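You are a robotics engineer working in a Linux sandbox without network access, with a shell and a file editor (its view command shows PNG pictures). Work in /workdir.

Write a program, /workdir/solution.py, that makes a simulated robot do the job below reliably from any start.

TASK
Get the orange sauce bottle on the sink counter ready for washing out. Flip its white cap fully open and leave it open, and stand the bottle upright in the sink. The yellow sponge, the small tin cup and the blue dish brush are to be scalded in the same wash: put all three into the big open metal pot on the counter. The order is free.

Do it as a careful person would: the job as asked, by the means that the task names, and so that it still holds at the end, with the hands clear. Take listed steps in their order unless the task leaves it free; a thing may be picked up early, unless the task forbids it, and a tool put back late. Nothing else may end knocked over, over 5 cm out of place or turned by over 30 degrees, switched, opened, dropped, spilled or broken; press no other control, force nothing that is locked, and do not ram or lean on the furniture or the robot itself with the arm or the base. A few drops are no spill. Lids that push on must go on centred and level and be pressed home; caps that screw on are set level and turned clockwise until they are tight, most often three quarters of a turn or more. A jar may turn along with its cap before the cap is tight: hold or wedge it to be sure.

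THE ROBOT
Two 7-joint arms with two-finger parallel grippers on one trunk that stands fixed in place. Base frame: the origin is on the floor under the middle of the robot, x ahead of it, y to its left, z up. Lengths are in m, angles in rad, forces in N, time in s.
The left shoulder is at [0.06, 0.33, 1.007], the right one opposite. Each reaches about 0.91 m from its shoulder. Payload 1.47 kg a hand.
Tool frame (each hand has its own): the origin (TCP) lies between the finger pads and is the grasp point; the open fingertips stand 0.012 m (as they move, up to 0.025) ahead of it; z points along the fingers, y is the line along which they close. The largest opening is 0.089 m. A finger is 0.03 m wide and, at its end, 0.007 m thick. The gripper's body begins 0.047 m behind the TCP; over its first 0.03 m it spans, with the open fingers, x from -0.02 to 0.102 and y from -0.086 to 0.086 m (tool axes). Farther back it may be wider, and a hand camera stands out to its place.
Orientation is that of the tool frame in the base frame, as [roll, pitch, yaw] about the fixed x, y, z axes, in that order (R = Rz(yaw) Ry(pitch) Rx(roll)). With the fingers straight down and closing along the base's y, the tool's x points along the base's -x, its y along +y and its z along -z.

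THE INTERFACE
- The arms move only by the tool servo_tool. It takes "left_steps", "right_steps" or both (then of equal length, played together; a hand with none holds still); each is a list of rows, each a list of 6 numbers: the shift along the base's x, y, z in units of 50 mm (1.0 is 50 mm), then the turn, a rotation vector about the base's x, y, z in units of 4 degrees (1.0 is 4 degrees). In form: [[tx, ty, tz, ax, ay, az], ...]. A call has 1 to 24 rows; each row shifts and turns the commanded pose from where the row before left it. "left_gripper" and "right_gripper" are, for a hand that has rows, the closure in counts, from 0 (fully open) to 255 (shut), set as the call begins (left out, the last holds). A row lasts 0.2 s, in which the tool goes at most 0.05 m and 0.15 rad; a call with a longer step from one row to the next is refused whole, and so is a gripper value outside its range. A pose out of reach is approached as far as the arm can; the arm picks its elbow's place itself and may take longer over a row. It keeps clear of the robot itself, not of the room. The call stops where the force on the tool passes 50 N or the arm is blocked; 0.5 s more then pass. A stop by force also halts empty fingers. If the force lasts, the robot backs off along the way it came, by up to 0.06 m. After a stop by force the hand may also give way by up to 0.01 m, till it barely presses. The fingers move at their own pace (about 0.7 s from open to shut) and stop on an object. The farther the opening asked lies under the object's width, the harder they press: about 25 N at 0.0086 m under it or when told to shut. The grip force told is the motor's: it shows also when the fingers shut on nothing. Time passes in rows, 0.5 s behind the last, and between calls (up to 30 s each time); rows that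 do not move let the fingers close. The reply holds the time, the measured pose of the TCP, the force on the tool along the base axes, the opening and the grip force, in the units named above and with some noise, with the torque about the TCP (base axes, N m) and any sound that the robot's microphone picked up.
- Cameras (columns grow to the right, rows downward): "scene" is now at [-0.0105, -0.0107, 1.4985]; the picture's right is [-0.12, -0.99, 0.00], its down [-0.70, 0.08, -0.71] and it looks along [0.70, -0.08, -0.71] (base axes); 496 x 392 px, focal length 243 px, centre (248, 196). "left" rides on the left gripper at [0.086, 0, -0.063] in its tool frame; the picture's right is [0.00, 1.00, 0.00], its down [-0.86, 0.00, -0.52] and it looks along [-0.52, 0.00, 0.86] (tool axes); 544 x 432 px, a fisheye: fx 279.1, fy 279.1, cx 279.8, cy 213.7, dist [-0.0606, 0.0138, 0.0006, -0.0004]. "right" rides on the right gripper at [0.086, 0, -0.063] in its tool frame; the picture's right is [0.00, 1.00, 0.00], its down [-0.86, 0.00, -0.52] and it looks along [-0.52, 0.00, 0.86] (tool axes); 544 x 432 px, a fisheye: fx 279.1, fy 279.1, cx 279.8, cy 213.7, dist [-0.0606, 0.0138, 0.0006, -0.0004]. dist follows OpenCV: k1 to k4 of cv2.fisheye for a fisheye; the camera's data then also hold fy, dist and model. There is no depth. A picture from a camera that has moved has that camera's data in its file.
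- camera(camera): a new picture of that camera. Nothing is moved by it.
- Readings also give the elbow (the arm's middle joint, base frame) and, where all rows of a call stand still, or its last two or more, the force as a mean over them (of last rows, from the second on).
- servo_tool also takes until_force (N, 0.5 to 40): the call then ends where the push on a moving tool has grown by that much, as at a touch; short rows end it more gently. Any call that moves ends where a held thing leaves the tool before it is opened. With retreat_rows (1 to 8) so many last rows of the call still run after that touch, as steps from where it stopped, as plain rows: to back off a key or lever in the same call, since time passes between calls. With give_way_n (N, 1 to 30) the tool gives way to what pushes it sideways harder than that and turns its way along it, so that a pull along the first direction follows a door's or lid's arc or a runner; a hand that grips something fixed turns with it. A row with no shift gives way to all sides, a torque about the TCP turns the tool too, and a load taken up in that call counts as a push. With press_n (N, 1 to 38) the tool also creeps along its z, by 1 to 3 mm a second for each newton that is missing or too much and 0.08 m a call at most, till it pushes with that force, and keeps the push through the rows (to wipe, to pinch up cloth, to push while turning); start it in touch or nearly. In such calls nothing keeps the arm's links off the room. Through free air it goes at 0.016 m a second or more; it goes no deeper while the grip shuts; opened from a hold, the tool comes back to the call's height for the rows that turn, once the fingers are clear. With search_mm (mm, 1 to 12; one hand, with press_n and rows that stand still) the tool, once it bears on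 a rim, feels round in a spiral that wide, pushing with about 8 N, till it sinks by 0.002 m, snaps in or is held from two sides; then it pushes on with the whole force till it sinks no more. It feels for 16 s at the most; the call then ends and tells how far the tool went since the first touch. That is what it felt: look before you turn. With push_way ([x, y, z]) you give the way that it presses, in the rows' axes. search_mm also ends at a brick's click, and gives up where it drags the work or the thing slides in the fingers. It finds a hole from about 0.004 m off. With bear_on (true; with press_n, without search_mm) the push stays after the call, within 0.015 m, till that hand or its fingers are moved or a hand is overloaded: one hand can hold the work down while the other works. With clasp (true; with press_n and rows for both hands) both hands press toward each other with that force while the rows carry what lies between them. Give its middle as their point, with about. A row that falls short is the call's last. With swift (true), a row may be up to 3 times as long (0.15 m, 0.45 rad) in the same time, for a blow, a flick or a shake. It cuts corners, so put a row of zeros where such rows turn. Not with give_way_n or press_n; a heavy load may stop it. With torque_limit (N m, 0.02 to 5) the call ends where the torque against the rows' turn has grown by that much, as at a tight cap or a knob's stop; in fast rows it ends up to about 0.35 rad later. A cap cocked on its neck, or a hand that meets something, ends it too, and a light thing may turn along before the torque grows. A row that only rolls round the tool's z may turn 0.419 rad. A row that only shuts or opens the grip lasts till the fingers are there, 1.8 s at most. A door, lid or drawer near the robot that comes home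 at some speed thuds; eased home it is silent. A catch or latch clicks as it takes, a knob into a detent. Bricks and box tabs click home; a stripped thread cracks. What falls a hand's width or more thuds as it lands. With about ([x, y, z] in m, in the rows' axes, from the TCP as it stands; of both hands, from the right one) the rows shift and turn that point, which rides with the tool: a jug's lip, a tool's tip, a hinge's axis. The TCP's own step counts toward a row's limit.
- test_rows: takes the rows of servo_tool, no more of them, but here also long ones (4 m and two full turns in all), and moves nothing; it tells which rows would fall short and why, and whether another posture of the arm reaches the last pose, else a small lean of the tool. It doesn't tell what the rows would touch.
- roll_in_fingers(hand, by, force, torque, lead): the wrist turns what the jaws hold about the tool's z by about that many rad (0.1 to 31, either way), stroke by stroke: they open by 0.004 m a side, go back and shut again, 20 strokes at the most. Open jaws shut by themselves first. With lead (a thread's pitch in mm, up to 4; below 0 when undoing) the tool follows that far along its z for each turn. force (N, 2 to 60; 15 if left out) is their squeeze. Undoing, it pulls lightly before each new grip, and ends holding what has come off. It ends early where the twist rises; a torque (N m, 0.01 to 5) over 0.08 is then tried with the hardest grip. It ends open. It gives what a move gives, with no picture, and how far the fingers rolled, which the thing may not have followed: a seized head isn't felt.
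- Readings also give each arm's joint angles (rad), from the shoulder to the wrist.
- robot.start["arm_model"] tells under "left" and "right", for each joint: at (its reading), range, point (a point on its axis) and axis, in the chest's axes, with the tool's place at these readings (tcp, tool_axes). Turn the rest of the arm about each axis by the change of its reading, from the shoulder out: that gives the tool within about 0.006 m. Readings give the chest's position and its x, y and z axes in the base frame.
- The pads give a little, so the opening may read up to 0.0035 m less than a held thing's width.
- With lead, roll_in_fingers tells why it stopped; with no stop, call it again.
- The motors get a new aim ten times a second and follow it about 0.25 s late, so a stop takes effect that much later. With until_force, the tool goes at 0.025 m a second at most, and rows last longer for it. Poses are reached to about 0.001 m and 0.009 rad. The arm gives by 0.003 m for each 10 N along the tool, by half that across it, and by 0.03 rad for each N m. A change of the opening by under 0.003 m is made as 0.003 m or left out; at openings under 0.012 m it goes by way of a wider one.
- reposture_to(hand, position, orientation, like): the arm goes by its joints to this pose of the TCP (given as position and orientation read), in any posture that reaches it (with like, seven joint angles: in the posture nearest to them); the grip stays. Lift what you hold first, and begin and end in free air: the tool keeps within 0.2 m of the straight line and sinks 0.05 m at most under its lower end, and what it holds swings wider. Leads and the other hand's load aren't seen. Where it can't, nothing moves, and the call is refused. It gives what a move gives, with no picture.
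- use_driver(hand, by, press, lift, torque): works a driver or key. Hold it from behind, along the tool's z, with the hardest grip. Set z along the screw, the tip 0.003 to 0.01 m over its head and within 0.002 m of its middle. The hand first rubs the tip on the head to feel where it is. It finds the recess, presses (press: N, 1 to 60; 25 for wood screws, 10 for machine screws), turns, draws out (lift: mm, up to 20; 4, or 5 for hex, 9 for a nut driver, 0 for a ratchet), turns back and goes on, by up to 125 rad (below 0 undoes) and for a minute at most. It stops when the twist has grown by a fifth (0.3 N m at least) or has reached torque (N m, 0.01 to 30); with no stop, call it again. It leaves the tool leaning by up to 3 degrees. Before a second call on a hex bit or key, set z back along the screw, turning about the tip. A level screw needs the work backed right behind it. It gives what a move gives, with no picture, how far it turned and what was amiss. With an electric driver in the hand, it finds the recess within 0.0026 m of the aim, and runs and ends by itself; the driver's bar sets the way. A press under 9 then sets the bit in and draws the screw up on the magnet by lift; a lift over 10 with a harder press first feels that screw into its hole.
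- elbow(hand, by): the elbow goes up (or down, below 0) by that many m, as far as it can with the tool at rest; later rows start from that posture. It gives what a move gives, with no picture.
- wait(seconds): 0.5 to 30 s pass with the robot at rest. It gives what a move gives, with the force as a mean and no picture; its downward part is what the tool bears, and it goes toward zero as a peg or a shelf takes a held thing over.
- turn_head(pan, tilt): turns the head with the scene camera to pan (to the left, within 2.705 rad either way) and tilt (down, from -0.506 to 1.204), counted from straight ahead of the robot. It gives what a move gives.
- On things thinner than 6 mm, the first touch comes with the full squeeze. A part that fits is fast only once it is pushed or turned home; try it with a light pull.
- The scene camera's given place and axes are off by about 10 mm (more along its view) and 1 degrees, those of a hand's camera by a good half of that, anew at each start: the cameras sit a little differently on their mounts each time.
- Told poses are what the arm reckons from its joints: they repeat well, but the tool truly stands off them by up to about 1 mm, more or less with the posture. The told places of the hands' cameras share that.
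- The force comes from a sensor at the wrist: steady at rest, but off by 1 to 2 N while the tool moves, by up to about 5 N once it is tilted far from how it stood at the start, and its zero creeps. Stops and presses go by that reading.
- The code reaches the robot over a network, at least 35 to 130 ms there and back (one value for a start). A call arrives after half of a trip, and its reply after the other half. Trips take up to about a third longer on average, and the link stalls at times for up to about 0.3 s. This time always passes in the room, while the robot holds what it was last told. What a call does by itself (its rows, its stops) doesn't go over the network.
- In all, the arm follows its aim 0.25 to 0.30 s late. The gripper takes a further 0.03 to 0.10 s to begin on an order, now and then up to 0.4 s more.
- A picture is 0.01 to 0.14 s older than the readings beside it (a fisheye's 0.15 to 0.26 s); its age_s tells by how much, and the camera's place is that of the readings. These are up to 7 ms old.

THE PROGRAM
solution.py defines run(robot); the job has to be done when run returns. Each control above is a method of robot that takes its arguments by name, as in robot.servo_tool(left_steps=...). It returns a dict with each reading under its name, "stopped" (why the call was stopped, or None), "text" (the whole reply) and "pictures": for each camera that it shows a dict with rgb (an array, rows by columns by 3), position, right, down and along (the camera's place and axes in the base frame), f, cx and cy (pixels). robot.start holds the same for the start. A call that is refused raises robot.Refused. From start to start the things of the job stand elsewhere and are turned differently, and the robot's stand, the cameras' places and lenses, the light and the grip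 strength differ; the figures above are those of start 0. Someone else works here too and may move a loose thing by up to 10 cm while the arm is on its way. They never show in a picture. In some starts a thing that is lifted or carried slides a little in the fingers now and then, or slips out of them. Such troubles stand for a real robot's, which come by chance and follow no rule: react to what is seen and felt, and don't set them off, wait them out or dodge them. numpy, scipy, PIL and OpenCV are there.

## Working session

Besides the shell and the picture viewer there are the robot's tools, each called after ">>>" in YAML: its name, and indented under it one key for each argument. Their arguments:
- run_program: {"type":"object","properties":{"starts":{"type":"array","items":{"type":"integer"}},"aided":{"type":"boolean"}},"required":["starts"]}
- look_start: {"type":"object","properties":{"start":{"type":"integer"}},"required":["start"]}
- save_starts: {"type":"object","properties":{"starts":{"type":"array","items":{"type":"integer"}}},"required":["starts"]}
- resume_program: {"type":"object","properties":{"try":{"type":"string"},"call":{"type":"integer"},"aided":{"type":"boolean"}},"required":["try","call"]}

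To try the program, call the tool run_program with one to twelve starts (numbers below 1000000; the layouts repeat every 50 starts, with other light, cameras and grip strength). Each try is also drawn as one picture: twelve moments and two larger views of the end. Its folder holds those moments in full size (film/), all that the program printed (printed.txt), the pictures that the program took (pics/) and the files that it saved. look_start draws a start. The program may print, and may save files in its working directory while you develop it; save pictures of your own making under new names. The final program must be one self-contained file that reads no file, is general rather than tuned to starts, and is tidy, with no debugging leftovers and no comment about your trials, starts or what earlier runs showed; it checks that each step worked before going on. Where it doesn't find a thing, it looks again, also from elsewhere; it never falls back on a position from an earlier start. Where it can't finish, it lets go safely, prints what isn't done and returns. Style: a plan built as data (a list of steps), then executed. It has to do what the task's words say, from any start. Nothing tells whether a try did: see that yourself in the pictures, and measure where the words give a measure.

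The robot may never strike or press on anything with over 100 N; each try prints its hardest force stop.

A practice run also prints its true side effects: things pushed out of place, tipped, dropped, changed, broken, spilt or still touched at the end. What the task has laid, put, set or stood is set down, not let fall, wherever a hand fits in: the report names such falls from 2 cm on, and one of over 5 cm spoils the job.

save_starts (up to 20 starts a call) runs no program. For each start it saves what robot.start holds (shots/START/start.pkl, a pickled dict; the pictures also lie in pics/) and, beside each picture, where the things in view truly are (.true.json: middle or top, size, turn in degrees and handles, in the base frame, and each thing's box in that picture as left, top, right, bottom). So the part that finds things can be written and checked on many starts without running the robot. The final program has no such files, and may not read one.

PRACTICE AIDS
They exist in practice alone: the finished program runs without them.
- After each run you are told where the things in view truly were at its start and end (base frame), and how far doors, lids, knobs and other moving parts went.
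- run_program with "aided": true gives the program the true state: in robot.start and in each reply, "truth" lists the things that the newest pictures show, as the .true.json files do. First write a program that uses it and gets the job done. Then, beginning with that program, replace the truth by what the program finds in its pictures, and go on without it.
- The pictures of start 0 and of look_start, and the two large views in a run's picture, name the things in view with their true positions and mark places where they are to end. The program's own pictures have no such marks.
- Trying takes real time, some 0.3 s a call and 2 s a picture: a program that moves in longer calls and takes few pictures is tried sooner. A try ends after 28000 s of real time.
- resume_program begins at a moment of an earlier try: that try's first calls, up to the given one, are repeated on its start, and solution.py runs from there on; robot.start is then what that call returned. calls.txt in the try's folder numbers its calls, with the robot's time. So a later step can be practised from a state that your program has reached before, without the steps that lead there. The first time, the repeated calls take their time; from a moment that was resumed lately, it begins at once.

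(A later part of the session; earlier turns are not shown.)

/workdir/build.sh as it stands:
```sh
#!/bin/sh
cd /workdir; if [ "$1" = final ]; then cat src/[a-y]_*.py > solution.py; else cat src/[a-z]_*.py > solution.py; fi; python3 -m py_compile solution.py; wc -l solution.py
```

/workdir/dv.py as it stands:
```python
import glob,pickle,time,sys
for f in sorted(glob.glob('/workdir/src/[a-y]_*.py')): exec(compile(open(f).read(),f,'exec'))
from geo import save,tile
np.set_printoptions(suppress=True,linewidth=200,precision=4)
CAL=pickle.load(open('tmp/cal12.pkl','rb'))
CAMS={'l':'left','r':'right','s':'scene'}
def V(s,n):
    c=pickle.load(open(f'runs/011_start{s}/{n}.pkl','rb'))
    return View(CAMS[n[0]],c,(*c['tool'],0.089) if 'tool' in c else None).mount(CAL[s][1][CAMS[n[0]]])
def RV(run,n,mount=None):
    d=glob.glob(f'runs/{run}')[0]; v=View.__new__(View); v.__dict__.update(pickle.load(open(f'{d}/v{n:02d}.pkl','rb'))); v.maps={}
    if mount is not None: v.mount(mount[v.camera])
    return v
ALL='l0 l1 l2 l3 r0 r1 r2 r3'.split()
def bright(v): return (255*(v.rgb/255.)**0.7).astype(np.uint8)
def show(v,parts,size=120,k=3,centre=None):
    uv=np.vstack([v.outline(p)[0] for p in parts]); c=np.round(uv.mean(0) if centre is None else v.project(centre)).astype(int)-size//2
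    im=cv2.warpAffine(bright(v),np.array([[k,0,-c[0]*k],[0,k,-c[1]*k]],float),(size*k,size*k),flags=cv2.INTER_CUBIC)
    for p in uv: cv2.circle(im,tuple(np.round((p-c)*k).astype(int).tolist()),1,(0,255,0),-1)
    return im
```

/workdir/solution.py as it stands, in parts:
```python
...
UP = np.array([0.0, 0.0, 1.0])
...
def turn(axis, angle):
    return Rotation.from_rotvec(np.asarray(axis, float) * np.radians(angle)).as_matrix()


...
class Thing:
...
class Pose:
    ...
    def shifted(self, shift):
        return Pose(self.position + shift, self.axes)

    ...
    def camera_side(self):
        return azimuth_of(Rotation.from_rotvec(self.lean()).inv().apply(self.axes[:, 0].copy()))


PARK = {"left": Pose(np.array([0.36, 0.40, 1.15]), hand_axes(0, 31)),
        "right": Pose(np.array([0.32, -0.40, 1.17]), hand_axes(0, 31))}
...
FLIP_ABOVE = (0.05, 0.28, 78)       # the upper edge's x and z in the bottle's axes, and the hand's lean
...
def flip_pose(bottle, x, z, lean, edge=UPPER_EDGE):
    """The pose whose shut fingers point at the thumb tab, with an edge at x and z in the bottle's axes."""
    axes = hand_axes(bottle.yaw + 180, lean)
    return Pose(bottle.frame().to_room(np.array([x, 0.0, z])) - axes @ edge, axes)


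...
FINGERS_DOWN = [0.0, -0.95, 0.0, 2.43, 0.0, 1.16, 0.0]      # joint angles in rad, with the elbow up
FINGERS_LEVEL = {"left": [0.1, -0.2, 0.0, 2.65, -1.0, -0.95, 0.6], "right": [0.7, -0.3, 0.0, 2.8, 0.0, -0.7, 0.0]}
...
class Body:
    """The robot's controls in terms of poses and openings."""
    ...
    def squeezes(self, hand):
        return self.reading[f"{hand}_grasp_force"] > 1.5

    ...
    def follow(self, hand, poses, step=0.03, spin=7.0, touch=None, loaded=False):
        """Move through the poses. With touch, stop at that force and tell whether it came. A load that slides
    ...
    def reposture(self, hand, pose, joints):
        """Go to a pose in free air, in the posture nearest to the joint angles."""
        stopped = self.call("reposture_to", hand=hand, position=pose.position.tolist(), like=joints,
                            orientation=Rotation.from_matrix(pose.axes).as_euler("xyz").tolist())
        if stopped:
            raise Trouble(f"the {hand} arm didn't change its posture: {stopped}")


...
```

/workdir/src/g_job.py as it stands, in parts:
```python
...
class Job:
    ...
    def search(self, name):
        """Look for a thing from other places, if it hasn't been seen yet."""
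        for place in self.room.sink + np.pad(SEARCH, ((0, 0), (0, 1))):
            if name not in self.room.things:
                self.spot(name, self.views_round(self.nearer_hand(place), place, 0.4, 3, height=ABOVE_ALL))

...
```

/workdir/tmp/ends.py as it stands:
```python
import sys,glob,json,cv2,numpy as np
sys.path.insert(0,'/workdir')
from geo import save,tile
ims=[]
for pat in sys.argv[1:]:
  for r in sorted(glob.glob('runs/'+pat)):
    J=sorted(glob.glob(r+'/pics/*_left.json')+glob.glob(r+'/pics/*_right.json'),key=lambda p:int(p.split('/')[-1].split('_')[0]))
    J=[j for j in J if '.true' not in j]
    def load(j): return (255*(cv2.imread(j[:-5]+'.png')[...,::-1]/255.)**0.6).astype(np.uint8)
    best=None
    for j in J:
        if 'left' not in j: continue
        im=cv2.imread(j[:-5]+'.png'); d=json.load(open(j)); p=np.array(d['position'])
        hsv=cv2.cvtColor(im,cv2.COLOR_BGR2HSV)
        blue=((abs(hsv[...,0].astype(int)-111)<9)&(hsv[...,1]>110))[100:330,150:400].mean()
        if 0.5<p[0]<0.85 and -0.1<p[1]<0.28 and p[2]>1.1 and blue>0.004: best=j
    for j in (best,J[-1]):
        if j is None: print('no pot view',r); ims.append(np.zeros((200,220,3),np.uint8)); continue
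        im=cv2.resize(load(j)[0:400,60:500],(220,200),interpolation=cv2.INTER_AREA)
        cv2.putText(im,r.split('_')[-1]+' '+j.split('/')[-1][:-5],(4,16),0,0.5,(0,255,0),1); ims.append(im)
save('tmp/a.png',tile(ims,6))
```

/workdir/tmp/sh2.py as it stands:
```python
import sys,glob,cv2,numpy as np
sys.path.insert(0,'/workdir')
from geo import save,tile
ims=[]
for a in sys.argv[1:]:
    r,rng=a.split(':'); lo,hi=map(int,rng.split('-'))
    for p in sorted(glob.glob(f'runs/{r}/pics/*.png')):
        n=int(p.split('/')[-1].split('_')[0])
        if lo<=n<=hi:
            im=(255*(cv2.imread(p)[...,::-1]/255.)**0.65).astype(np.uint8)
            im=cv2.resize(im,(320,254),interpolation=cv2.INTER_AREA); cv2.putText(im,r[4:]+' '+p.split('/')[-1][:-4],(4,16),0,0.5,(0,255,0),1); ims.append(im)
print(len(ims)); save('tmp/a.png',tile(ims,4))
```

>>> run_program:
  starts: [7043,7144,7245,7346,7447,7548,7649,8029,8142,8212,8326,8418]
  aided: false

```text
start 7043: the program ran to its end; ended at 494 s after 269 calls; force stops 0; side effects: none; picture: runs/030_start7043/film.png
truly, at the start (base frame, m): 
truly, at the end (base frame, m): burger sauce bottle flip lid middle [0.67, -0.212, 0.908], turned to 150.0 degrees (shut 0.0, open 150.0); burger sauce bottle middle [0.633, -0.224, 0.802], turned -72.0 degrees; stock pot middle [0.677, 0.135, 0.92], turned -50.0 degrees; tap spout middle [0.7, -0.438, 1.177], turned to 0.0 degrees (shut -45.0, open 45.0); printed tea towel middle [0.564, 0.5, 0.831], its own corners [[0.464, 0.342, 0.831], [0.472, 0.343, 0.833], [0.447, 0.64, 0.833], [0.447, 0.639, 0.831]], 52% lying open; kitchen tap middle [0.7, -0.412, 1.04], turned to -0.0 degrees (shut 0.0, open 180.0)
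truly, parts that move: burger sauce bottle flip lid turns from 0 (shut) to 150 (open) degrees: -0 at the start, -0 to 150 on the way, 150 at the end; tap spout turns from -45 (shut) to 45 (open) degrees: 0 at the start, 0 to 0 on the way, 0 at the end; kitchen tap turns from 0 (shut) to 180 (open) degrees: -0 at the start, -0 to -0 on the way, -0 at the end

start 7144: the program ran to its end; ended at 527 s after 279 calls; force stops 0; side effects: none; picture: runs/030_start7144/film.png
truly, at the start (base frame, m): 
truly, at the end (base frame, m): burger sauce bottle flip lid middle [0.672, -0.316, 0.908], turned to 150.0 degrees (shut 0.0, open 150.0); burger sauce bottle middle [0.634, -0.325, 0.802], turned -76.0 degrees; stock pot middle [0.677, 0.035, 0.92], turned -50.0 degrees; dish brush middle [0.679, 0.034, 0.906], turned -8.0 degrees; printed tea towel middle [0.564, 0.4, 0.831], its own corners [[0.464, 0.242, 0.831], [0.472, 0.243, 0.833], [0.447, 0.54, 0.833], [0.447, 0.539, 0.831]], 52% lying open; tap spout middle [0.7, -0.538, 1.177], turned to 0.0 degrees (shut -45.0, open 45.0); kitchen tap middle [0.7, -0.512, 1.04], turned to -0.0 degrees (shut 0.0, open 180.0)
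truly, parts that move: burger sauce bottle flip lid turns from 0 (shut) to 150 (open) degrees: -0 at the start, -0 to 150 on the way, 150 at the end; tap spout turns from -45 (shut) to 45 (open) degrees: 0 at the start, 0 to 0 on the way, 0 at the end; kitchen tap turns from 0 (shut) to 180 (open) degrees: -0 at the start, -0 to -0 on the way, -0 at the end

start 7245: the program ran to its end; ended at 604 s after 324 calls; force stops 0; side effects: none; picture: runs/030_start7245/film.png
truly, at the start (base frame, m): 
truly, at the end (base frame, m): burger sauce bottle flip lid middle [0.673, -0.271, 0.908], turned to 150.0 degrees (shut 0.0, open 150.0); burger sauce bottle middle [0.633, -0.274, 0.802], turned -86.0 degrees; kitchen sink top [0.668, -0.275, 0.703], turned 0.0 degrees; kitchen sponge middle [0.653, 0.134, 0.848]; stock pot middle [0.677, 0.085, 0.92], turned -50.0 degrees; tin cup middle [0.652, 0.038, 0.861], turned -4.0 degrees; dish brush middle [0.677, 0.088, 0.899], turned 40.0 degrees; printed tea towel middle [0.564, 0.45, 0.831], its own corners [[0.464, 0.292, 0.831], [0.472, 0.293, 0.833], [0.447, 0.59, 0.833], [0.447, 0.589, 0.831]], 52% lying open; tap spout middle [0.7, -0.488, 1.177], turned to 0.0 degrees (shut -45.0, open 45.0); kitchen tap middle [0.7, -0.462, 1.04], turned to -0.0 degrees (shut 0.0, open 180.0)
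truly, parts that move: burger sauce bottle flip lid turns from 0 (shut) to 150 (open) degrees: -0 at the start, -0 to 150 on the way, 150 at the end; tap spout turns from -45 (shut) to 45 (open) degrees: 0 at the start, 0 to 0 on the way, 0 at the end; kitchen tap turns from 0 (shut) to 180 (open) degrees: -0 at the start, -0 to -0 on the way, -0 at the end
Trouble in the step 'stand the bottle in the sink': the bottle has slipped

start 7346: the program ran to its end; ended at 623 s after 336 calls; force stops 0; side effects: none; picture: runs/030_start7346/film.png
truly, at the start (base frame, m): 
truly, at the end (base frame, m): burger sauce bottle flip lid middle [0.769, -0.164, 0.908], turned to 150.0 degrees (shut 0.0, open 150.0); burger sauce bottle middle [0.731, -0.176, 0.802], turned -72.0 degrees; stock pot middle [0.777, 0.185, 0.92], turned -50.0 degrees
truly, parts that move: burger sauce bottle flip lid turns from 0 (shut) to 150 (open) degrees: -0 at the start, -0 to 150 on the way, 150 at the end; kitchen tap turns from 0 (shut) to 180 (open) degrees: -0 at the start, -0 to -0 on the way, -0 at the end; tap spout turns from -45 (shut) to 45 (open) degrees: 0 at the start, 0 to 0 on the way, 0 at the end
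Trouble in the step 'put the brush into the pot': the left arm didn't get there: stopped in row 9 (left hand): the held thing left the tool; the commanded pose is now the measured one

start 7447: the program ran to its end; ended at 501 s after 277 calls; force stops 0; side effects: none; picture: runs/030_start7447/film.png
truly, at the start (base frame, m): 
truly, at the end (base frame, m): burger sauce bottle flip lid middle [0.672, -0.263, 0.908], turned to 150.0 degrees (shut 0.0, open 150.0); burger sauce bottle middle [0.634, -0.273, 0.802], turned -76.0 degrees; stock pot middle [0.677, 0.085, 0.92], turned -50.0 degrees; dish brush middle [0.675, 0.078, 0.903], turned -24.0 degrees; printed tea towel middle [0.564, 0.45, 0.831], its own corners [[0.464, 0.292, 0.831], [0.472, 0.293, 0.833], [0.447, 0.59, 0.833], [0.447, 0.589, 0.831]], 52% lying open; tap spout middle [0.7, -0.488, 1.177], turned to 0.0 degrees (shut -45.0, open 45.0); kitchen tap middle [0.7, -0.462, 1.04], turned to -0.0 degrees (shut 0.0, open 180.0)
truly, parts that move: burger sauce bottle flip lid turns from 0 (shut) to 150 (open) degrees: -0 at the start, -0 to 150 on the way, 150 at the end; tap spout turns from -45 (shut) to 45 (open) degrees: 0 at the start, 0 to 0 on the way, 0 at the end; kitchen tap turns from 0 (shut) to 180 (open) degrees: -0 at the start, -0 to -0 on the way, -0 at the end

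start 7548: the program ran to its end; ended at 570 s after 300 calls; force stops 0; side effects: none; picture: runs/030_start7548/film.png
truly, at the start (base frame, m): 
truly, at the end (base frame, m): burger sauce bottle flip lid middle [0.722, -0.212, 0.907], turned to 150.0 degrees (shut 0.0, open 150.0); burger sauce bottle middle [0.685, -0.227, 0.802], turned -69.0 degrees; stock pot middle [0.727, 0.135, 0.92], turned -50.0 degrees; printed tea towel middle [0.614, 0.5, 0.831], its own corners [[0.514, 0.342, 0.831], [0.522, 0.343, 0.833], [0.497, 0.64, 0.833], [0.497, 0.639, 0.831]], 52% lying open; tap spout middle [0.75, -0.438, 1.177], turned to 0.0 degrees (shut -45.0, open 45.0); kitchen tap middle [0.75, -0.412, 1.04], turned to -0.0 degrees (shut 0.0, open 180.0)
truly, parts that move: burger sauce bottle flip lid turns from 0 (shut) to 150 (open) degrees: -0 at the start, -0 to 150 on the way, 150 at the end; tap spout turns from -45 (shut) to 45 (open) degrees: 0 at the start, 0 to 0 on the way, 0 at the end; kitchen tap turns from 0 (shut) to 180 (open) degrees: -0 at the start, -0 to -0 on the way, -0 at the end

start 7649: the program ran to its end; ended at 745 s after 417 calls; force stops 0; side effects: none; picture: runs/030_start7649/film.png
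truly, at the start (base frame, m): 
truly, at the end (base frame, m): burger sauce bottle flip lid middle [0.771, -0.166, 0.907], turned to 150.0 degrees (shut 0.0, open 150.0); burger sauce bottle middle [0.732, -0.174, 0.802], turned -78.0 degrees; stock pot middle [0.777, 0.185, 0.92], turned -50.0 degrees
truly, parts that move: burger sauce bottle flip lid turns from 0 (shut) to 150 (open) degrees: -0 at the start, -0 to 150 on the way, 150 at the end; kitchen tap turns from 0 (shut) to 180 (open) degrees: -0 at the start, -0 to -0 on the way, -0 at the end; tap spout turns from -45 (shut) to 45 (open) degrees: 0 at the start, 0 to 0 on the way, 0 at the end
Trouble in the step 'flip the cap fully open': the right arm didn't get there: out of reach
Trouble in the step 'flip the cap fully open': reposture_to was refused: it found no way there; nothing moved

start 8029: the program ran to its end; ended at 703 s after 394 calls; force stops 0; side effects: none; picture: runs/030_start8029/film.png
truly, at the start (base frame, m): 
truly, at the end (base frame, m): burger sauce bottle flip lid middle [0.772, -0.165, 0.908], turned to 150.0 degrees (shut 0.0, open 150.0); burger sauce bottle middle [0.734, -0.175, 0.802], turned -75.0 degrees; stock pot middle [0.777, 0.185, 0.92], turned -50.0 degrees
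truly, parts that move: burger sauce bottle flip lid turns from 0 (shut) to 150 (open) degrees: -0 at the start, -0 to 150 on the way, 150 at the end; kitchen tap turns from 0 (shut) to 180 (open) degrees: -0 at the start, -0 to -0 on the way, -0 at the end; tap spout turns from -45 (shut) to 45 (open) degrees: 0 at the start, 0 to 0 on the way, 0 at the end
Trouble in the step 'put the brush into the pot': the left arm didn't get there: stopped in row 8 (left hand): the held thing left the tool; the commanded pose is now the measured one
Trouble in the step 'flip the cap fully open': the bottle has slipped

start 8142: the program ran to its end; ended at 545 s after 290 calls; force stops 0; side effects: none; picture: runs/030_start8142/film.png
truly, at the start (base frame, m): 
truly, at the end (base frame, m): burger sauce bottle flip lid middle [0.772, -0.168, 0.908], turned to 150.0 degrees (shut 0.0, open 150.0); burger sauce bottle middle [0.734, -0.177, 0.802], turned -78.0 degrees; stock pot middle [0.777, 0.185, 0.92], turned -50.0 degrees
truly, parts that move: burger sauce bottle flip lid turns from 0 (shut) to 150 (open) degrees: -0 at the start, -0 to 150 on the way, 150 at the end; kitchen tap turns from 0 (shut) to 180 (open) degrees: -0 at the start, -0 to -0 on the way, -0 at the end; tap spout turns from -45 (shut) to 45 (open) degrees: 0 at the start, 0 to 0 on the way, 0 at the end

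start 8212: the program ran to its end; ended at 501 s after 271 calls; force stops 0; side effects: none; picture: runs/030_start8212/film.png
truly, at the start (base frame, m): 
truly, at the end (base frame, m): burger sauce bottle flip lid middle [0.621, -0.263, 0.908], turned to 150.0 degrees (shut 0.0, open 150.0); burger sauce bottle middle [0.584, -0.276, 0.802], turned -70.0 degrees; kitchen sink top [0.618, -0.275, 0.703], turned 0.0 degrees; stock pot middle [0.627, 0.085, 0.92], turned -50.0 degrees; dish brush middle [0.627, 0.088, 0.906], turned 50.0 degrees; tap spout middle [0.65, -0.488, 1.177], turned to 0.0 degrees (shut -45.0, open 45.0); printed tea towel middle [0.514, 0.45, 0.831], its own corners [[0.414, 0.292, 0.831], [0.422, 0.293, 0.833], [0.397, 0.59, 0.833], [0.397, 0.589, 0.831]], 52% lying open; kitchen tap middle [0.65, -0.462, 1.04], turned to -0.0 degrees (shut 0.0, open 180.0)
truly, parts that move: burger sauce bottle flip lid turns from 0 (shut) to 150 (open) degrees: -0 at the start, -0 to 150 on the way, 150 at the end; tap spout turns from -45 (shut) to 45 (open) degrees: 0 at the start, 0 to 0 on the way, 0 at the end; kitchen tap turns from 0 (shut) to 180 (open) degrees: -0 at the start, -0 to -0 on the way, -0 at the end

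start 8326: the program ran to its end; ended at 505 s after 267 calls; force stops 0; side effects: none; picture: runs/030_start8326/film.png
truly, at the start (base frame, m): 
truly, at the end (base frame, m): burger sauce bottle flip lid middle [0.673, -0.265, 0.908], turned to 150.0 degrees (shut 0.0, open 150.0); burger sauce bottle middle [0.635, -0.275, 0.802], turned -76.0 degrees; stock pot middle [0.677, 0.085, 0.92], turned -50.0 degrees; dish brush middle [0.678, 0.087, 0.906], turned 51.0 degrees; printed tea towel middle [0.564, 0.45, 0.831], its own corners [[0.464, 0.292, 0.831], [0.472, 0.293, 0.833], [0.447, 0.59, 0.833], [0.447, 0.589, 0.831]], 52% lying open; tap spout middle [0.7, -0.488, 1.177], turned to 0.0 degrees (shut -45.0, open 45.0); kitchen tap middle [0.7, -0.462, 1.04], turned to -0.0 degrees (shut 0.0, open 180.0)
truly, parts that move: burger sauce bottle flip lid turns from 0 (shut) to 150 (open) degrees: -0 at the start, -0 to 150 on the way, 150 at the end; tap spout turns from -45 (shut) to 45 (open) degrees: 0 at the start, 0 to 0 on the way, 0 at the end; kitchen tap turns from 0 (shut) to 180 (open) degrees: -0 at the start, -0 to -0 on the way, -0 at the end

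start 8418: the program ran to its end; ended at 508 s after 274 calls; force stops 0; side effects: none; picture: runs/030_start8418/film.png
truly, at the start (base frame, m): 
truly, at the end (base frame, m): burger sauce bottle flip lid middle [0.671, -0.265, 0.908], turned to 150.0 degrees (shut 0.0, open 150.0); burger sauce bottle middle [0.633, -0.275, 0.802], turned -75.0 degrees; stock pot middle [0.677, 0.085, 0.92], turned -50.0 degrees; printed tea towel middle [0.564, 0.45, 0.831], its own corners [[0.464, 0.292, 0.831], [0.472, 0.293, 0.833], [0.447, 0.59, 0.833], [0.447, 0.589, 0.831]], 52% lying open; tap spout middle [0.7, -0.488, 1.177], turned to 0.0 degrees (shut -45.0, open 45.0); kitchen tap middle [0.7, -0.462, 1.04], turned to -0.0 degrees (shut 0.0, open 180.0)
truly, parts that move: burger sauce bottle flip lid turns from 0 (shut) to 150 (open) degrees: -0 at the start, -0 to 150 on the way, 150 at the end; tap spout turns from -45 (shut) to 45 (open) degrees: 0 at the start, 0 to 0 on the way, 0 at the end; kitchen tap turns from 0 (shut) to 180 (open) degrees: -0 at the start, -0 to -0 on the way, -0 at the end
```

```bash
cd /workdir && rm -f tmp/a.png; python3 tmp/ends.py '030*'; ls runs/030_start7649/pics/*.png | xargs -n1 basename | sed -n '26,80p' | tr '\n' ' '; echo; awk '$1>=170 && $1<=330 && $4!="wait" && $4!="camera"{printf "%s %s %s; ",$1,$2,substr($4,1,5)}' runs/030_start7649/calls.txt; ls runs/030_start7649/film
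```

```text
149_left.png 158_left.png 161_left.png 164_left.png 168_left.png 173_left.png 176_left.png 202_left.png 205_left.png 249_left.png 252_left.png 255_left.png 260_left.png 263_left.png 268_right.png 271_right.png 275_right.png 278_right.png 283_right.png 287_right.png 290_right.png 296_left.png 299_left.png 313_left.png 316_left.png 319_left.png 324_left.png 327_left.png 332_right.png 335_right.png 338_right.png 342_right.png 347_right.png 350_right.png 353_right.png 360_left.png 363_left.png 420_right.png 423_right.png 426_right.png 431_right.png 434_right.png 455_right.png 458_right.png 461_right.png 
171 348.3 servo; 174 350.4 servo; 175 352.8 servo; 176 354.5 servo; 177 355.9 servo; 178 358.9 repos; 179 361.1 servo; 181 366.0 servo; 183 368.2 servo; 185 370.3 servo; 187 372.5 servo; 189 374.7 servo; 191 376.8 servo; 193 379.0 servo; 195 381.2 servo; 197 383.4 servo; 199 385.5 servo; 201 387.7 servo; 203 389.9 servo; 204 390.6 servo; 205 392.9 servo; 206 395.9 repos; 207 397.1 servo; 208 401.1 servo; 209 404.2 repos; 210 405.0 servo; 211 406.4 servo; 212 407.2 servo; 215 410.8 servo; 218 415.5 servo; 221 422.1 servo; 222 423.4 servo; 225 429.3 servo; 228 434.5 servo; 229 435.3 repos; 230 437.1 servo; 233 440.5 servo; 236 445.2 servo; 239 451.3 servo; 242 456.1 servo; 243 457.2 repos; 244 463.8 servo; 247 470.0 servo; 250 472.5 servo; 253 478.9 servo; 254 481.1 repos; 255 481.9 servo; 256 485.1 repos; 259 489.4 servo; 262 491.4 servo; 263 494.6 servo; 264 496.4 servo; 265 497.8 servo; 266 499.1 servo; 267 503.1 servo; 268 506.2 repos; 269 507.0 servo; 270 508.4 servo; 271 509.2 servo; 274 513.5 servo; 277 519.1 servo; 280 525.6 servo; 281 527.0 servo; 284 533.1 servo; 287 537.6 servo; 288 538.4 repos; 289 540.4 servo; 292 543.9 servo; 295 548.5 servo; 298 554.6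 servo; 301 559.4 servo; 302 560.5 repos; 303 567.0 servo; 306 573.2 servo; 309 575.7 servo; 312 581.3 servo; 313 582.7 repos; 314 583.5 servo; 315 586.7 repos; 318 590.9 servo; 321 593.0 servo; 322 595.4 servo; 323 597.1 servo; 324 598.5 servo; 325 601.6 repos; 326 603.8 servo; 328 608.6 servo; 330 610.8 servo; 00_0s.png
01_31s.png
02_60s.png
03_108s.png
04_143s.png
05_179s.png
06_242s.png
07_304s.png
08_375s.png
09_470s.png
10_618s.png
11_745s.png
```

View /workdir/tmp/a.png

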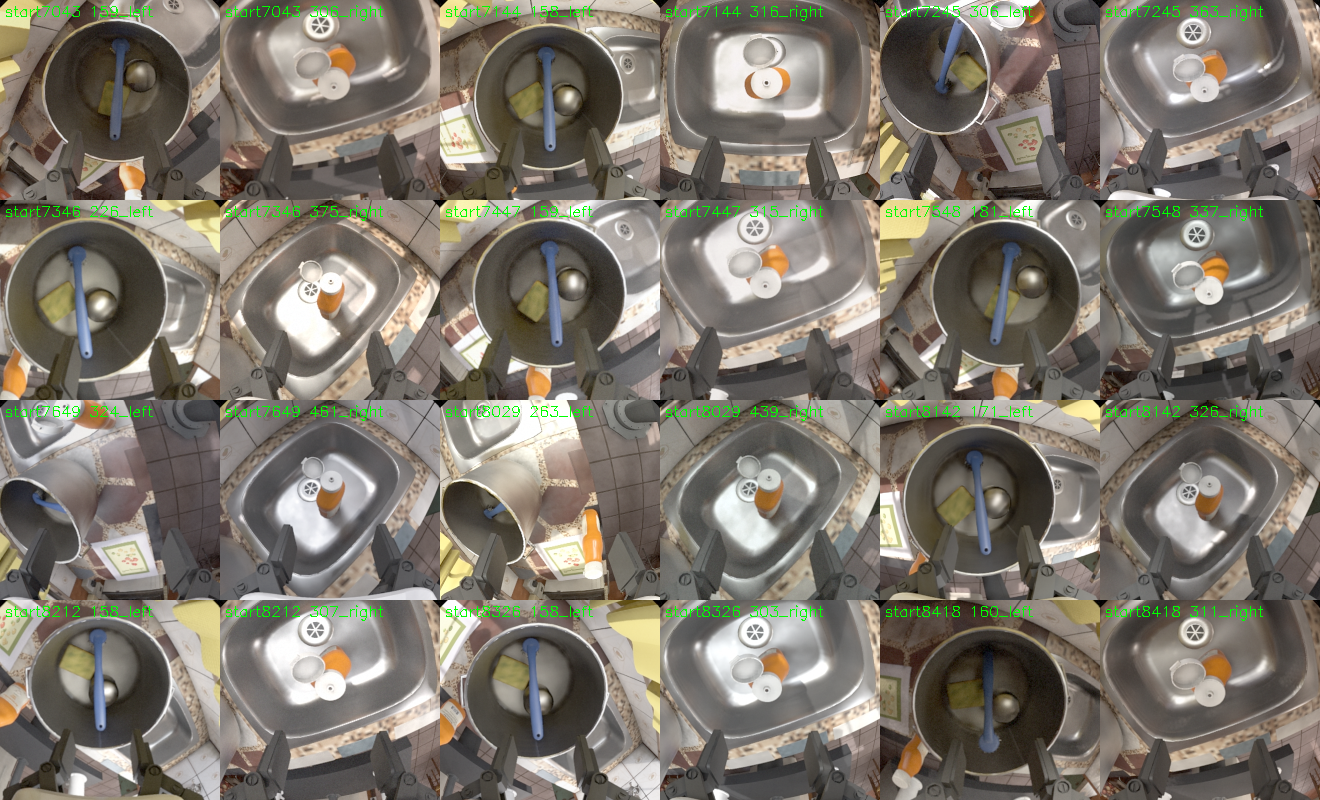

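```bash
cd /workdir && ls runs/030_start8029/pics/*.png | xargs -n1 basename | sed -n '34,42p' | tr '\n' ' '; python3 tmp/sh2.py 030_start7649:158-158 030_start8029:205-217 030_start7649:283-283; cp solution.py tmp/solution_v030.py; rm -rf tmp/src_v030; cp -r src tmp/src_v030
```

```text
187_right.png 194_left.png 198_left.png 208_left.png 217_left.png 220_left.png 223_left.png 226_left.png 231_left.png 4
```

View /workdir/tmp/a.png

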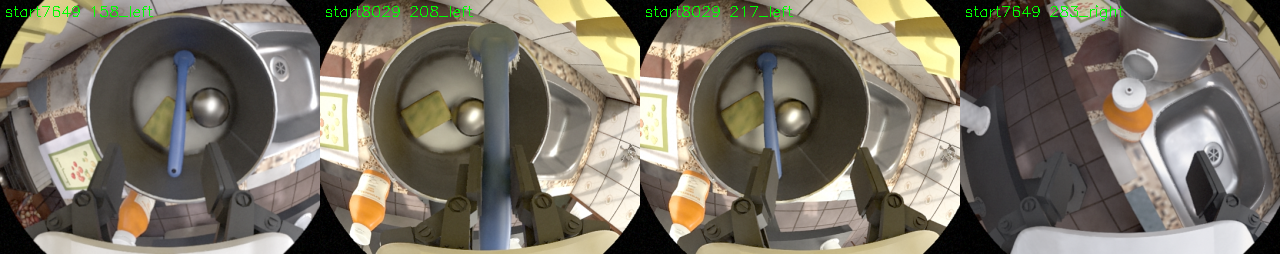

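```bash
cd /workdir && ./build.sh
```

```text
1732 solution.py
```

>>> run_program:
  starts: [7649,49]
  aided: false

```text
start 7649: the program ran to its end; ended at 525 s after 283 calls; force stops 0; side effects: none; picture: runs/031_start7649/film.png
truly, at the start (base frame, m): 
truly, at the end (base frame, m): burger sauce bottle flip lid middle [0.773, -0.166, 0.908], turned to 150.0 degrees (shut 0.0, open 150.0); burger sauce bottle middle [0.735, -0.175, 0.802], turned -76.0 degrees; stock pot middle [0.776, 0.185, 0.92], turned -50.0 degrees
truly, parts that move: burger sauce bottle flip lid turns from 0 (shut) to 150 (open) degrees: -0 at the start, -0 to 150 on the way, 150 at the end; kitchen tap turns from 0 (shut) to 180 (open) degrees: -0 at the start, -0 to -0 on the way, -0 at the end; tap spout turns from -45 (shut) to 45 (open) degrees: 0 at the start, 0 to 0 on the way, 0 at the end
survey 58 [ 0.77 -0.18] bo [-0.188  0.505] -92 br [-0.207  0.273] 90 sp [-0.187 -0.216] 62 cu [-0.029  0.543] 0
cap -90 0.0
cap -140 159.0
cap -166 144.0
real 1077 views 39

start 49: the program ran to its end; ended at 690 s after 378 calls; force stops 0; side effects: none; picture: runs/031_start49/film.png
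truly, at the start (base frame, m): 
truly, at the end (base frame, m): burger sauce bottle flip lid middle [0.773, -0.165, 0.908], turned to 150.0 degrees (shut 0.0, open 150.0); burger sauce bottle middle [0.735, -0.174, 0.802], turned -77.0 degrees; stock pot middle [0.777, 0.185, 0.92], turned -50.0 degrees
truly, parts that move: burger sauce bottle flip lid turns from 0 (shut) to 150 (open) degrees: -0 at the start, -0 to 150 on the way, 150 at the end; kitchen tap turns from 0 (shut) to 180 (open) degrees: -0 at the start, -0 to -0 on the way, -0 at the end; tap spout turns from -45 (shut) to 45 (open) degrees: 0 at the start, 0 to 0 on the way, 0 at the end
survey 60 [ 0.77 -0.18] bo [-0.187  0.507] -89 br [-0.207  0.274] 90 sp [-0.189 -0.216] 61 cu [-0.026  0.546] 0
cap -88 0.0
Trouble in the step 'flip the cap fully open': reposture_to was refused: it found no way there; nothing moved
survey 499 [ 0.77 -0.18] bo [-0.189  0.188] 36
cap -141 156.0
cap -141 144.0
cap -166 147.0
real 1363 views 53
```

```bash
cd /workdir && ./build.sh final && md5sum solution.py tmp/solution_v030.py
```

```text
1653 solution.py
89de9d39ecbad5381df15d66fb36ed73  solution.py
89de9d39ecbad5381df15d66fb36ed73  tmp/solution_v030.py
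```

```bash
cd /workdir && for s in 49 7649; do echo == $s; grep -n "repos\|TROUBLE" runs/031_start$s/log.txt | awk -F: '$1>180' | sed 's/np.float64//g; s/ n=0 g=None u=None//; s/ F \[.*gf [0-9.]*//' | cut -c1-190 | head -8; done; n=$(grep -n "TROUBLE" runs/031_start49/log.txt | head -1 | cut -d: -f1); echo; sed -n "$((n-9)),$((n+5))p" runs/031_start49/log.txt | grep -v "^  force" | sed 's/ g=None u=None//; s/ F \[.*gf [0-9.]*//' | cut -c1-190
```

```text
== 49
191:  346.0 repos left -> [0.3604 0.3994 1.1498] side 0 turn -19 lean [  0. -31.] reach 0.300 q [-0.03 -1.   -0.16  2.45 -0.06  1.14 -0.15]
193:  350.1 repos left -> [0.5378 0.0685 1.1103] side -52 turn -35 lean [-63. -49.] reach 0.329 q [ 0.02  0.06  0.07  2.35 -1.07 -0.94  0.64]
203:  365.3 repos right -> [ 0.5221 -0.0363  1.1003] side 39 turn 11 lean [ 49. -60.] reach 0.340 q [ 0.78 -0.09 -0.37  2.57 -0.4  -0.72  0.21]
250:  430.9 repos right -> [ 0.3199 -0.4002  1.1702] side 0 turn 24 lean [ -0. -31.] reach 0.291 q [-0.04 -1.11 -0.17  2.42 -0.07  1.29 -0.16]
253:TROUBLE reposture_to was refused: it found no way there; nothing moved
257:  447.5 repos left -> [0.3601 0.3996 1.15  ] side 0 turn -19 lean [ -0. -31.] reach 0.300 q [-0.04 -1.   -0.17  2.45 -0.06  1.14 -0.15]
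270:  477.3 repos left -> [0.3599 0.3998 1.1503] side -0 turn -20 lean [ -0. -31.] reach 0.299 q [-0.04 -1.   -0.16  2.45 -0.06  1.15 -0.16]
280:  499.4 repos right -> [ 0.3197 -0.4001  1.1699] side -0 turn 24 lean [  0. -31.] reach 0.291 q [-0.04 -1.11 -0.17  2.42 -0.07  1.29 -0.15]
== 7649
191:  341.3 repos left -> [0.3603 0.4001 1.1497] side 0 turn -19 lean [ -0. -31.] reach 0.300 q [-0.03 -1.   -0.17  2.45 -0.06  1.14 -0.15]
193:  345.6 repos left -> [0.5384 0.0694 1.1112] side -53 turn -36 lean [-63. -49.] reach 0.328 q [ 0.2   0.07 -0.11  2.33 -1.09 -0.96  0.65]
203:  360.7 repos right -> [ 0.5206 -0.0365  1.1014] side 40 turn 11 lean [ 50. -60.] reach 0.341 q [ 0.72 -0.09 -0.31  2.57 -0.43 -0.72  0.24]
260:  438.3 repos right -> [ 0.3195 -0.4005  1.1702] side -0 turn 24 lean [ -0. -31.] reach 0.291 q [-0.04 -1.11 -0.17  2.42 -0.07  1.28 -0.15]
263:  447.6 repos left -> [0.3594 0.3998 1.1497] side -0 turn -20 lean [  0. -31.] reach 0.300 q [-0.04 -1.   -0.17  2.45 -0.06  1.15 -0.16]
312:  524.6 repos right -> [ 0.3204 -0.4001  1.1705] side -0 turn 24 lean [ -0. -31.] reach 0.290 q [-0.04 -1.11 -0.17  2.42 -0.07  1.28 -0.15]

  422.0 servo right n=2 -> [0.6056 0.0326 1.0631] side 39 turn 7 lean [ 43. -53.] reach 0.234 q [ 0.69  0.22 -0.28  2.14 -0.6  -0.48  0.51]
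  425.0 servo right n=6 -> [0.5866 0.0181 1.0804] side 40 turn 9 lean [ 43. -52.] reach 0.253 q [ 0.67  0.12 -0.26  2.21 -0.68 -0.45  0.54]
  425.8 servo right n=1 g=255 u=None -> [0.5871 0.0177 1.0799] side 40 turn 9 lean [ 43. -52.] reach 0.253 q [ 0.67  0.12 -0.27  2.21 -0.68 -0.45  0.55]
  427.9 servo right n=7 -> [ 0.5215 -0.0372  1.1007] side 39 turn 11 lean [ 49. -60.] reach 0.341 q [ 0.65 -0.09 -0.25  2.57 -0.4  -0.74  0.23]
  430.9 repos right n=0 -> [ 0.3199 -0.4002  1.1702] side 0 turn 24 lean [ -0. -31.] reach 0.291 q [-0.04 -1.11 -0.17  2.42 -0.07  1.29 -0.16]
  431.9 servo left n=1 g=0 u=None -> [0.5759 0.0208 0.9256] side -51 turn -29 lean [-62. -51.] reach 0.273 q [ 0.15  0.66  0.14  2.26 -0.65 -1.16  0.08]
  436.0 servo left n=17 -> [0.5388 0.0693 1.1107] side -52 turn -36 lean [-63. -49.] reach 0.329 q [-0.01  0.08  0.11  2.34 -1.08 -0.95  0.64]
TROUBLE reposture_to was refused: it found no way there; nothing moved
  436.9 servo left n=1 g=0 u=None -> [0.5379 0.0697 1.1106] side -52 turn -36 lean [-64. -49.] reach 0.329 q [-0.01  0.07  0.11  2.34 -1.08 -0.96  0.64]
  438.3 servo right n=1 g=0 u=None -> [ 0.3205 -0.4004  1.1702] side 0 turn 24 lean [ -0. -31.] reach 0.290 q [-0.04 -1.1  -0.17  2.42 -0.07  1.29 -0.16]
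  442.4 servo left n=17 -> [0.3599 0.3995 1.1502] side 0 turn -19 lean [  0. -31.] reach 0.299 q [-0.69 -0.47  0.15  1.96 -2.79 -1.19  2.55]
  447.5 repos left n=0 -> [0.3601 0.3996 1.15  ] side 0 turn -19 lean [ -0. -31.] reach 0.300 q [-0.04 -1.   -0.17  2.45 -0.06  1.14 -0.15]
  448.3 servo left n=1 -> [0.3603 0.3995 1.1502] side -0 turn -19 lean [  0. -31.] reach 0.300 q [-0.04 -1.   -0.16  2.45 -0.06  1.14 -0.15]
```

```bash
cd /workdir && cat > tmp/t16.py <<'E'
import sys; sys.path.insert(0,'/workdir/tmp')
from pv import *
def nums(s): return np.array([float(x) for x in re.findall(r'-?\d+\.?\d*(?:e-?\d+)?',s)])
out=[]
for f in sorted(glob.glob('runs/02[0-5]*/log.txt')+glob.glob('runs/031*/log.txt')):
    L=open(f).read().split('\n'); on=False; prev=None; worst=(0,0,0); Fp=0
    for l in L:
        if 'servo right' in l:
            p=nums(l.split('->')[1].split('side')[0]); ln=nums(l.split('lean')[1].split('reach')[0]); side=nums(l.split('side')[1].split('turn')[0])[0]; n=int(re.search(r'n=(\d+)',l).group(1))
            F=np.linalg.norm(nums(l.split(' F ')[1].split(' w ')[0]))
            if on and n<=3:
                d=np.linalg.norm(p-prev[0]-(0,0,0.003)); a=np.radians(np.linalg.norm(np.r_[ln-prev[1],side-prev[2]]))
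                worst=max(worst,(d+0.1*a,d,Fp))
            if on and n>3: on=False; out.append(worst); worst=(0,0,0)
            if 'u=2.0' in l: on=True
            prev=(p,ln,side); Fp=F
A=np.array(sorted(out)); print(len(A)); print(A[[0,len(A)//2]]); print(A[-6:])
E
python3 tmp/t16.py
```

```text
39
[[ 0.0015  0.0015  3.2696]
 [ 0.0138  0.0099 12.0125]]
[[ 0.0186  0.0143 16.5557]
 [ 0.0187  0.0148 18.9034]
 [ 0.0189  0.015  18.5157]
 [ 0.02    0.0161 15.9025]
 [ 0.0209  0.016  17.5704]
 [ 0.021   0.0161 13.0146]]
```

```bash
cd /workdir && awk '$2>=430 && $2<=443' runs/031_start49/calls.txt | tr '\n' ';'; echo; sed -n '262,269p' runs/030_start7649/calls.txt | tr '\n' ';'; cat src/[a-f]_*.py > solution.py; cat >> solution.py <<'E'


def run(robot):
    body = Body(robot)
    def tr(label, hand, pose, joints):
        try:
            body.reposture(hand, pose, joints); print(label, 'ok', np.round(body.reading[f'{hand}_joint angles'], 2)); return True
        except Trouble as t:
            print(label, 'REFUSED'); return False
    if body.squeezes('left'):
        hand, hold = 'right', body.pose('left')
        yaw = hold.camera_side() - 90
        b = Thing('bottle', hold.position - turn(UP, yaw) @ np.array([0, -0.01, 0.095]), yaw)
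        pose = flip_pose(b, *FLIP_ABOVE); print(pose.position)
    else:
        hand = 'left'; pose = body.pose(hand)
        if not tr('out direct', hand, PARK[hand], FINGERS_DOWN) and not tr('out direct again', hand, PARK[hand], FINGERS_DOWN):
            body.follow(hand, [pose.shifted(0.4 * (PARK[hand].position - pose.position))])
            tr('out nearer', hand, PARK[hand], FINGERS_DOWN)
    for share in (0.0, 0.0, 0.4, 0.4, 0.7, 0.7, 0.4, 0.0):
        near = pose.shifted(share * (PARK[hand].position - pose.position))
        if tr(f'in {share}', hand, near, FINGERS_LEVEL[hand]):
            body.follow(hand, [pose]); print('   at pose', np.round(body.reading[f'{hand}_joint angles'], 2))
            body.follow(hand, [near])
            if not tr(f'   out {share}', hand, PARK[hand], FINGERS_DOWN):
                body.follow(hand, [PARK[hand]]); tr('   park', hand, PARK[hand], FINGERS_DOWN)
E
python3 -m py_compile solution.py
```

```text
225 430.9 s reposture_to;226 431.9 s servo_tool;227 436.0 s servo_tool;228 436.9 s servo_tool;229 438.3 s servo_tool;230 442.4 s servo_tool;
262 491.4 s servo_tool;263 494.6 s servo_tool;264 496.4 s servo_tool;265 497.8 s servo_tool;266 499.1 s servo_tool;267 503.1 s servo_tool;268 506.2 s reposture_to;269 507.0 s servo_tool;
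```

>>> resume_program:
  try: "031_start49"
  call: 227
  aided: false

```text
start 49: the program ran to its end; ended at 525 s after 34 calls; force stops 0; side effects: none; picture: runs/032_start49/film.png
truly, at the start (base frame, m): 
truly, at the end (base frame, m): burger sauce bottle flip lid middle [0.61, 0.037, 1.033], turned to 150.0 degrees (shut 0.0, open 150.0); burger sauce bottle middle [0.579, 0.012, 0.928], turned -51.0 degrees; kitchen sink top [0.768, -0.175, 0.703], turned 0.0 degrees; kitchen sponge middle [0.746, 0.23, 0.848]; stock pot middle [0.777, 0.185, 0.92], turned -50.0 degrees; tin cup middle [0.775, 0.139, 0.861], turned -15.0 degrees; dish brush middle [0.773, 0.176, 0.904], turned -26.0 degrees
truly, parts that move: burger sauce bottle flip lid turns from 0 (shut) to 150 (open) degrees: -0 at the start, -0 to 150 on the way, 150 at the end; kitchen tap turns from 0 (shut) to 180 (open) degrees: -0 at the start, -0 to -0 on the way, -0 at the end
out direct REFUSED
out direct again ok [-0.04 -1.   -0.16  2.45 -0.05  1.15 -0.16]
in 0.0 ok [ 0.19  0.08 -0.1   2.33 -1.07 -0.96  0.64]
   at pose [ 0.18  0.07 -0.1   2.34 -1.08 -0.96  0.64]
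   out 0.0 ok [-0.04 -1.   -0.16  2.46 -0.06  1.14 -0.15]
in 0.0 ok [ 0.23  0.07 -0.14  2.34 -1.07 -0.96  0.65]
   at pose [ 0.23  0.07 -0.14  2.34 -1.08 -0.97  0.65]
   out 0.0 ok [-0.03 -1.   -0.16  2.45 -0.06  1.14 -0.15]
in 0.4 ok [-0.16 -0.13 -0.17  2.48 -1.47 -1.2   0.79]
   at pose [ 0.05  0.07  0.04  2.34 -1.08 -0.96  0.64]
   out 0.4 ok [-0.04 -1.   -0.17  2.45 -0.06  1.15 -0.16]
in 0.4 ok [-0.16 -0.13 -0.17  2.48 -1.46 -1.2   0.79]
   at pose [ 0.05  0.08  0.04  2.34 -1.08 -0.96  0.64]
   out 0.4 ok [-0.04 -1.   -0.16  2.45 -0.06  1.14 -0.15]
in 0.7 ok [-0.14 -0.16 -0.53  2.45 -1.76 -1.4   0.84]
   at pose [ 0.22  0.08 -0.13  2.33 -1.08 -0.97  0.65]
   out 0.7 ok [-0.04 -1.   -0.16  2.45 -0.06  1.14 -0.15]
in 0.7 ok [-0.13 -0.16 -0.54  2.44 -1.76 -1.4   0.85]
   at pose [ 0.22  0.08 -0.14  2.34 -1.08 -0.98  0.65]
   out 0.7 ok [-0.03 -1.   -0.17  2.45 -0.06  1.14 -0.15]
in 0.4 ok [-0.25 -0.12 -0.08  2.48 -1.46 -1.22  0.79]
   at pose [-0.04  0.07  0.13  2.34 -1.07 -0.95  0.63]
   out 0.4 ok [-0.03 -1.   -0.17  2.45 -0.06  1.15 -0.16]
in 0.0 ok [ 0.13  0.08 -0.04  2.33 -1.08 -0.96  0.64]
   at pose [ 0.13  0.07 -0.04  2.34 -1.08 -0.96  0.64]
   out 0.0 ok [-0.04 -1.   -0.16  2.45 -0.06  1.15 -0.15]
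```

>>> resume_program:
  try: "030_start7649"
  call: 265
  aided: false

```text
start 7649: the program ran to its end; ended at 570 s after 32 calls; force stops 0; side effects: ketchup bottle is still touched; picture: runs/033_start7649/film.png
truly, at the start (base frame, m): 
truly, at the end (base frame, m): burger sauce bottle flip lid middle [0.601, 0.033, 1.046], turned to 99.7 degrees (shut 0.0, open 150.0); burger sauce bottle middle [0.579, 0.016, 0.928], turned -53.0 degrees; kitchen sink top [0.768, -0.175, 0.703], turned 0.0 degrees; kitchen sponge middle [0.746, 0.228, 0.848]; stock pot middle [0.777, 0.185, 0.92], turned -50.0 degrees; tin cup middle [0.76, 0.134, 0.861], turned -45.0 degrees; dish brush middle [0.779, 0.188, 0.9], turned -19.0 degrees
truly, parts that move: burger sauce bottle flip lid turns from 0 (shut) to 150 (open) degrees: -0 at the start, -0 to 99.7 on the way, 99.7 at the end; kitchen tap turns from 0 (shut) to 180 (open) degrees: -0 at the start, -0 to -0 on the way, -0 at the end; tap spout turns from -45 (shut) to 45 (open) degrees: 0 at the start, 0 to 0 on the way, 0 at the end
[ 0.51740393 -0.03021495  1.10122558]
in 0.0 ok [ 0.6  -0.1  -0.12  2.59 -0.24 -0.71  0.14]
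   at pose [ 0.6  -0.1  -0.13  2.59 -0.27 -0.72  0.16]
   out 0.0 ok [-0.04 -1.11 -0.17  2.42 -0.07  1.28 -0.15]
in 0.0 ok [ 0.68 -0.1  -0.19  2.59 -0.24 -0.71  0.13]
   at pose [ 0.68 -0.1  -0.2   2.59 -0.24 -0.73  0.12]
   out 0.0 ok [-0.04 -1.11 -0.17  2.42 -0.07  1.29 -0.15]
in 0.4 ok [ 0.95 -0.98 -0.58  2.97  0.15 -0.29 -0.62]
   at pose [ 1.72 -0.27 -1.08  2.6   0.08 -0.69 -0.29]
   out 0.4 ok [-0.04 -1.11 -0.16  2.42 -0.07  1.28 -0.16]
in 0.4 ok [ 0.94 -0.97 -0.58  2.97  0.12 -0.3  -0.59]
   at pose [ 1.75 -0.28 -1.1   2.6   0.09 -0.7  -0.32]
   out 0.4 ok [-0.04 -1.11 -0.17  2.42 -0.07  1.28 -0.15]
in 0.7 ok [-0.12 -1.24 -0.17  2.9   1.2   0.81 -1.49]
   at pose [-0.27 -0.4   0.83  2.33  2.58  0.37 -2.36]
   out 0.7 ok [-0.04 -1.1  -0.16  2.42 -0.07  1.29 -0.15]
in 0.7 ok [-0.12 -1.24 -0.18  2.9   1.19  0.82 -1.49]
   at pose [-0.27 -0.4   0.82  2.33  2.58  0.37 -2.35]
   out 0.7 ok [-0.04 -1.11 -0.16  2.42 -0.07  1.28 -0.16]
in 0.4 ok [ 0.94 -0.97 -0.58  2.97  0.12 -0.3  -0.59]
   at pose [ 1.73 -0.26 -1.1   2.6   0.06 -0.71 -0.27]
   out 0.4 ok [-0.04 -1.11 -0.16  2.42 -0.07  1.28 -0.15]
in 0.0 ok [ 0.61 -0.1  -0.12  2.59 -0.24 -0.72  0.13]
   at pose [ 0.61 -0.1  -0.12  2.59 -0.25 -0.72  0.14]
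   out 0.0 ok [-0.04 -1.11 -0.16  2.42 -0.08  1.28 -0.15]
```

```bash
cd /workdir && ./build.sh final && md5sum solution.py
```

```text
1653 solution.py
89de9d39ecbad5381df15d66fb36ed73  solution.py
```

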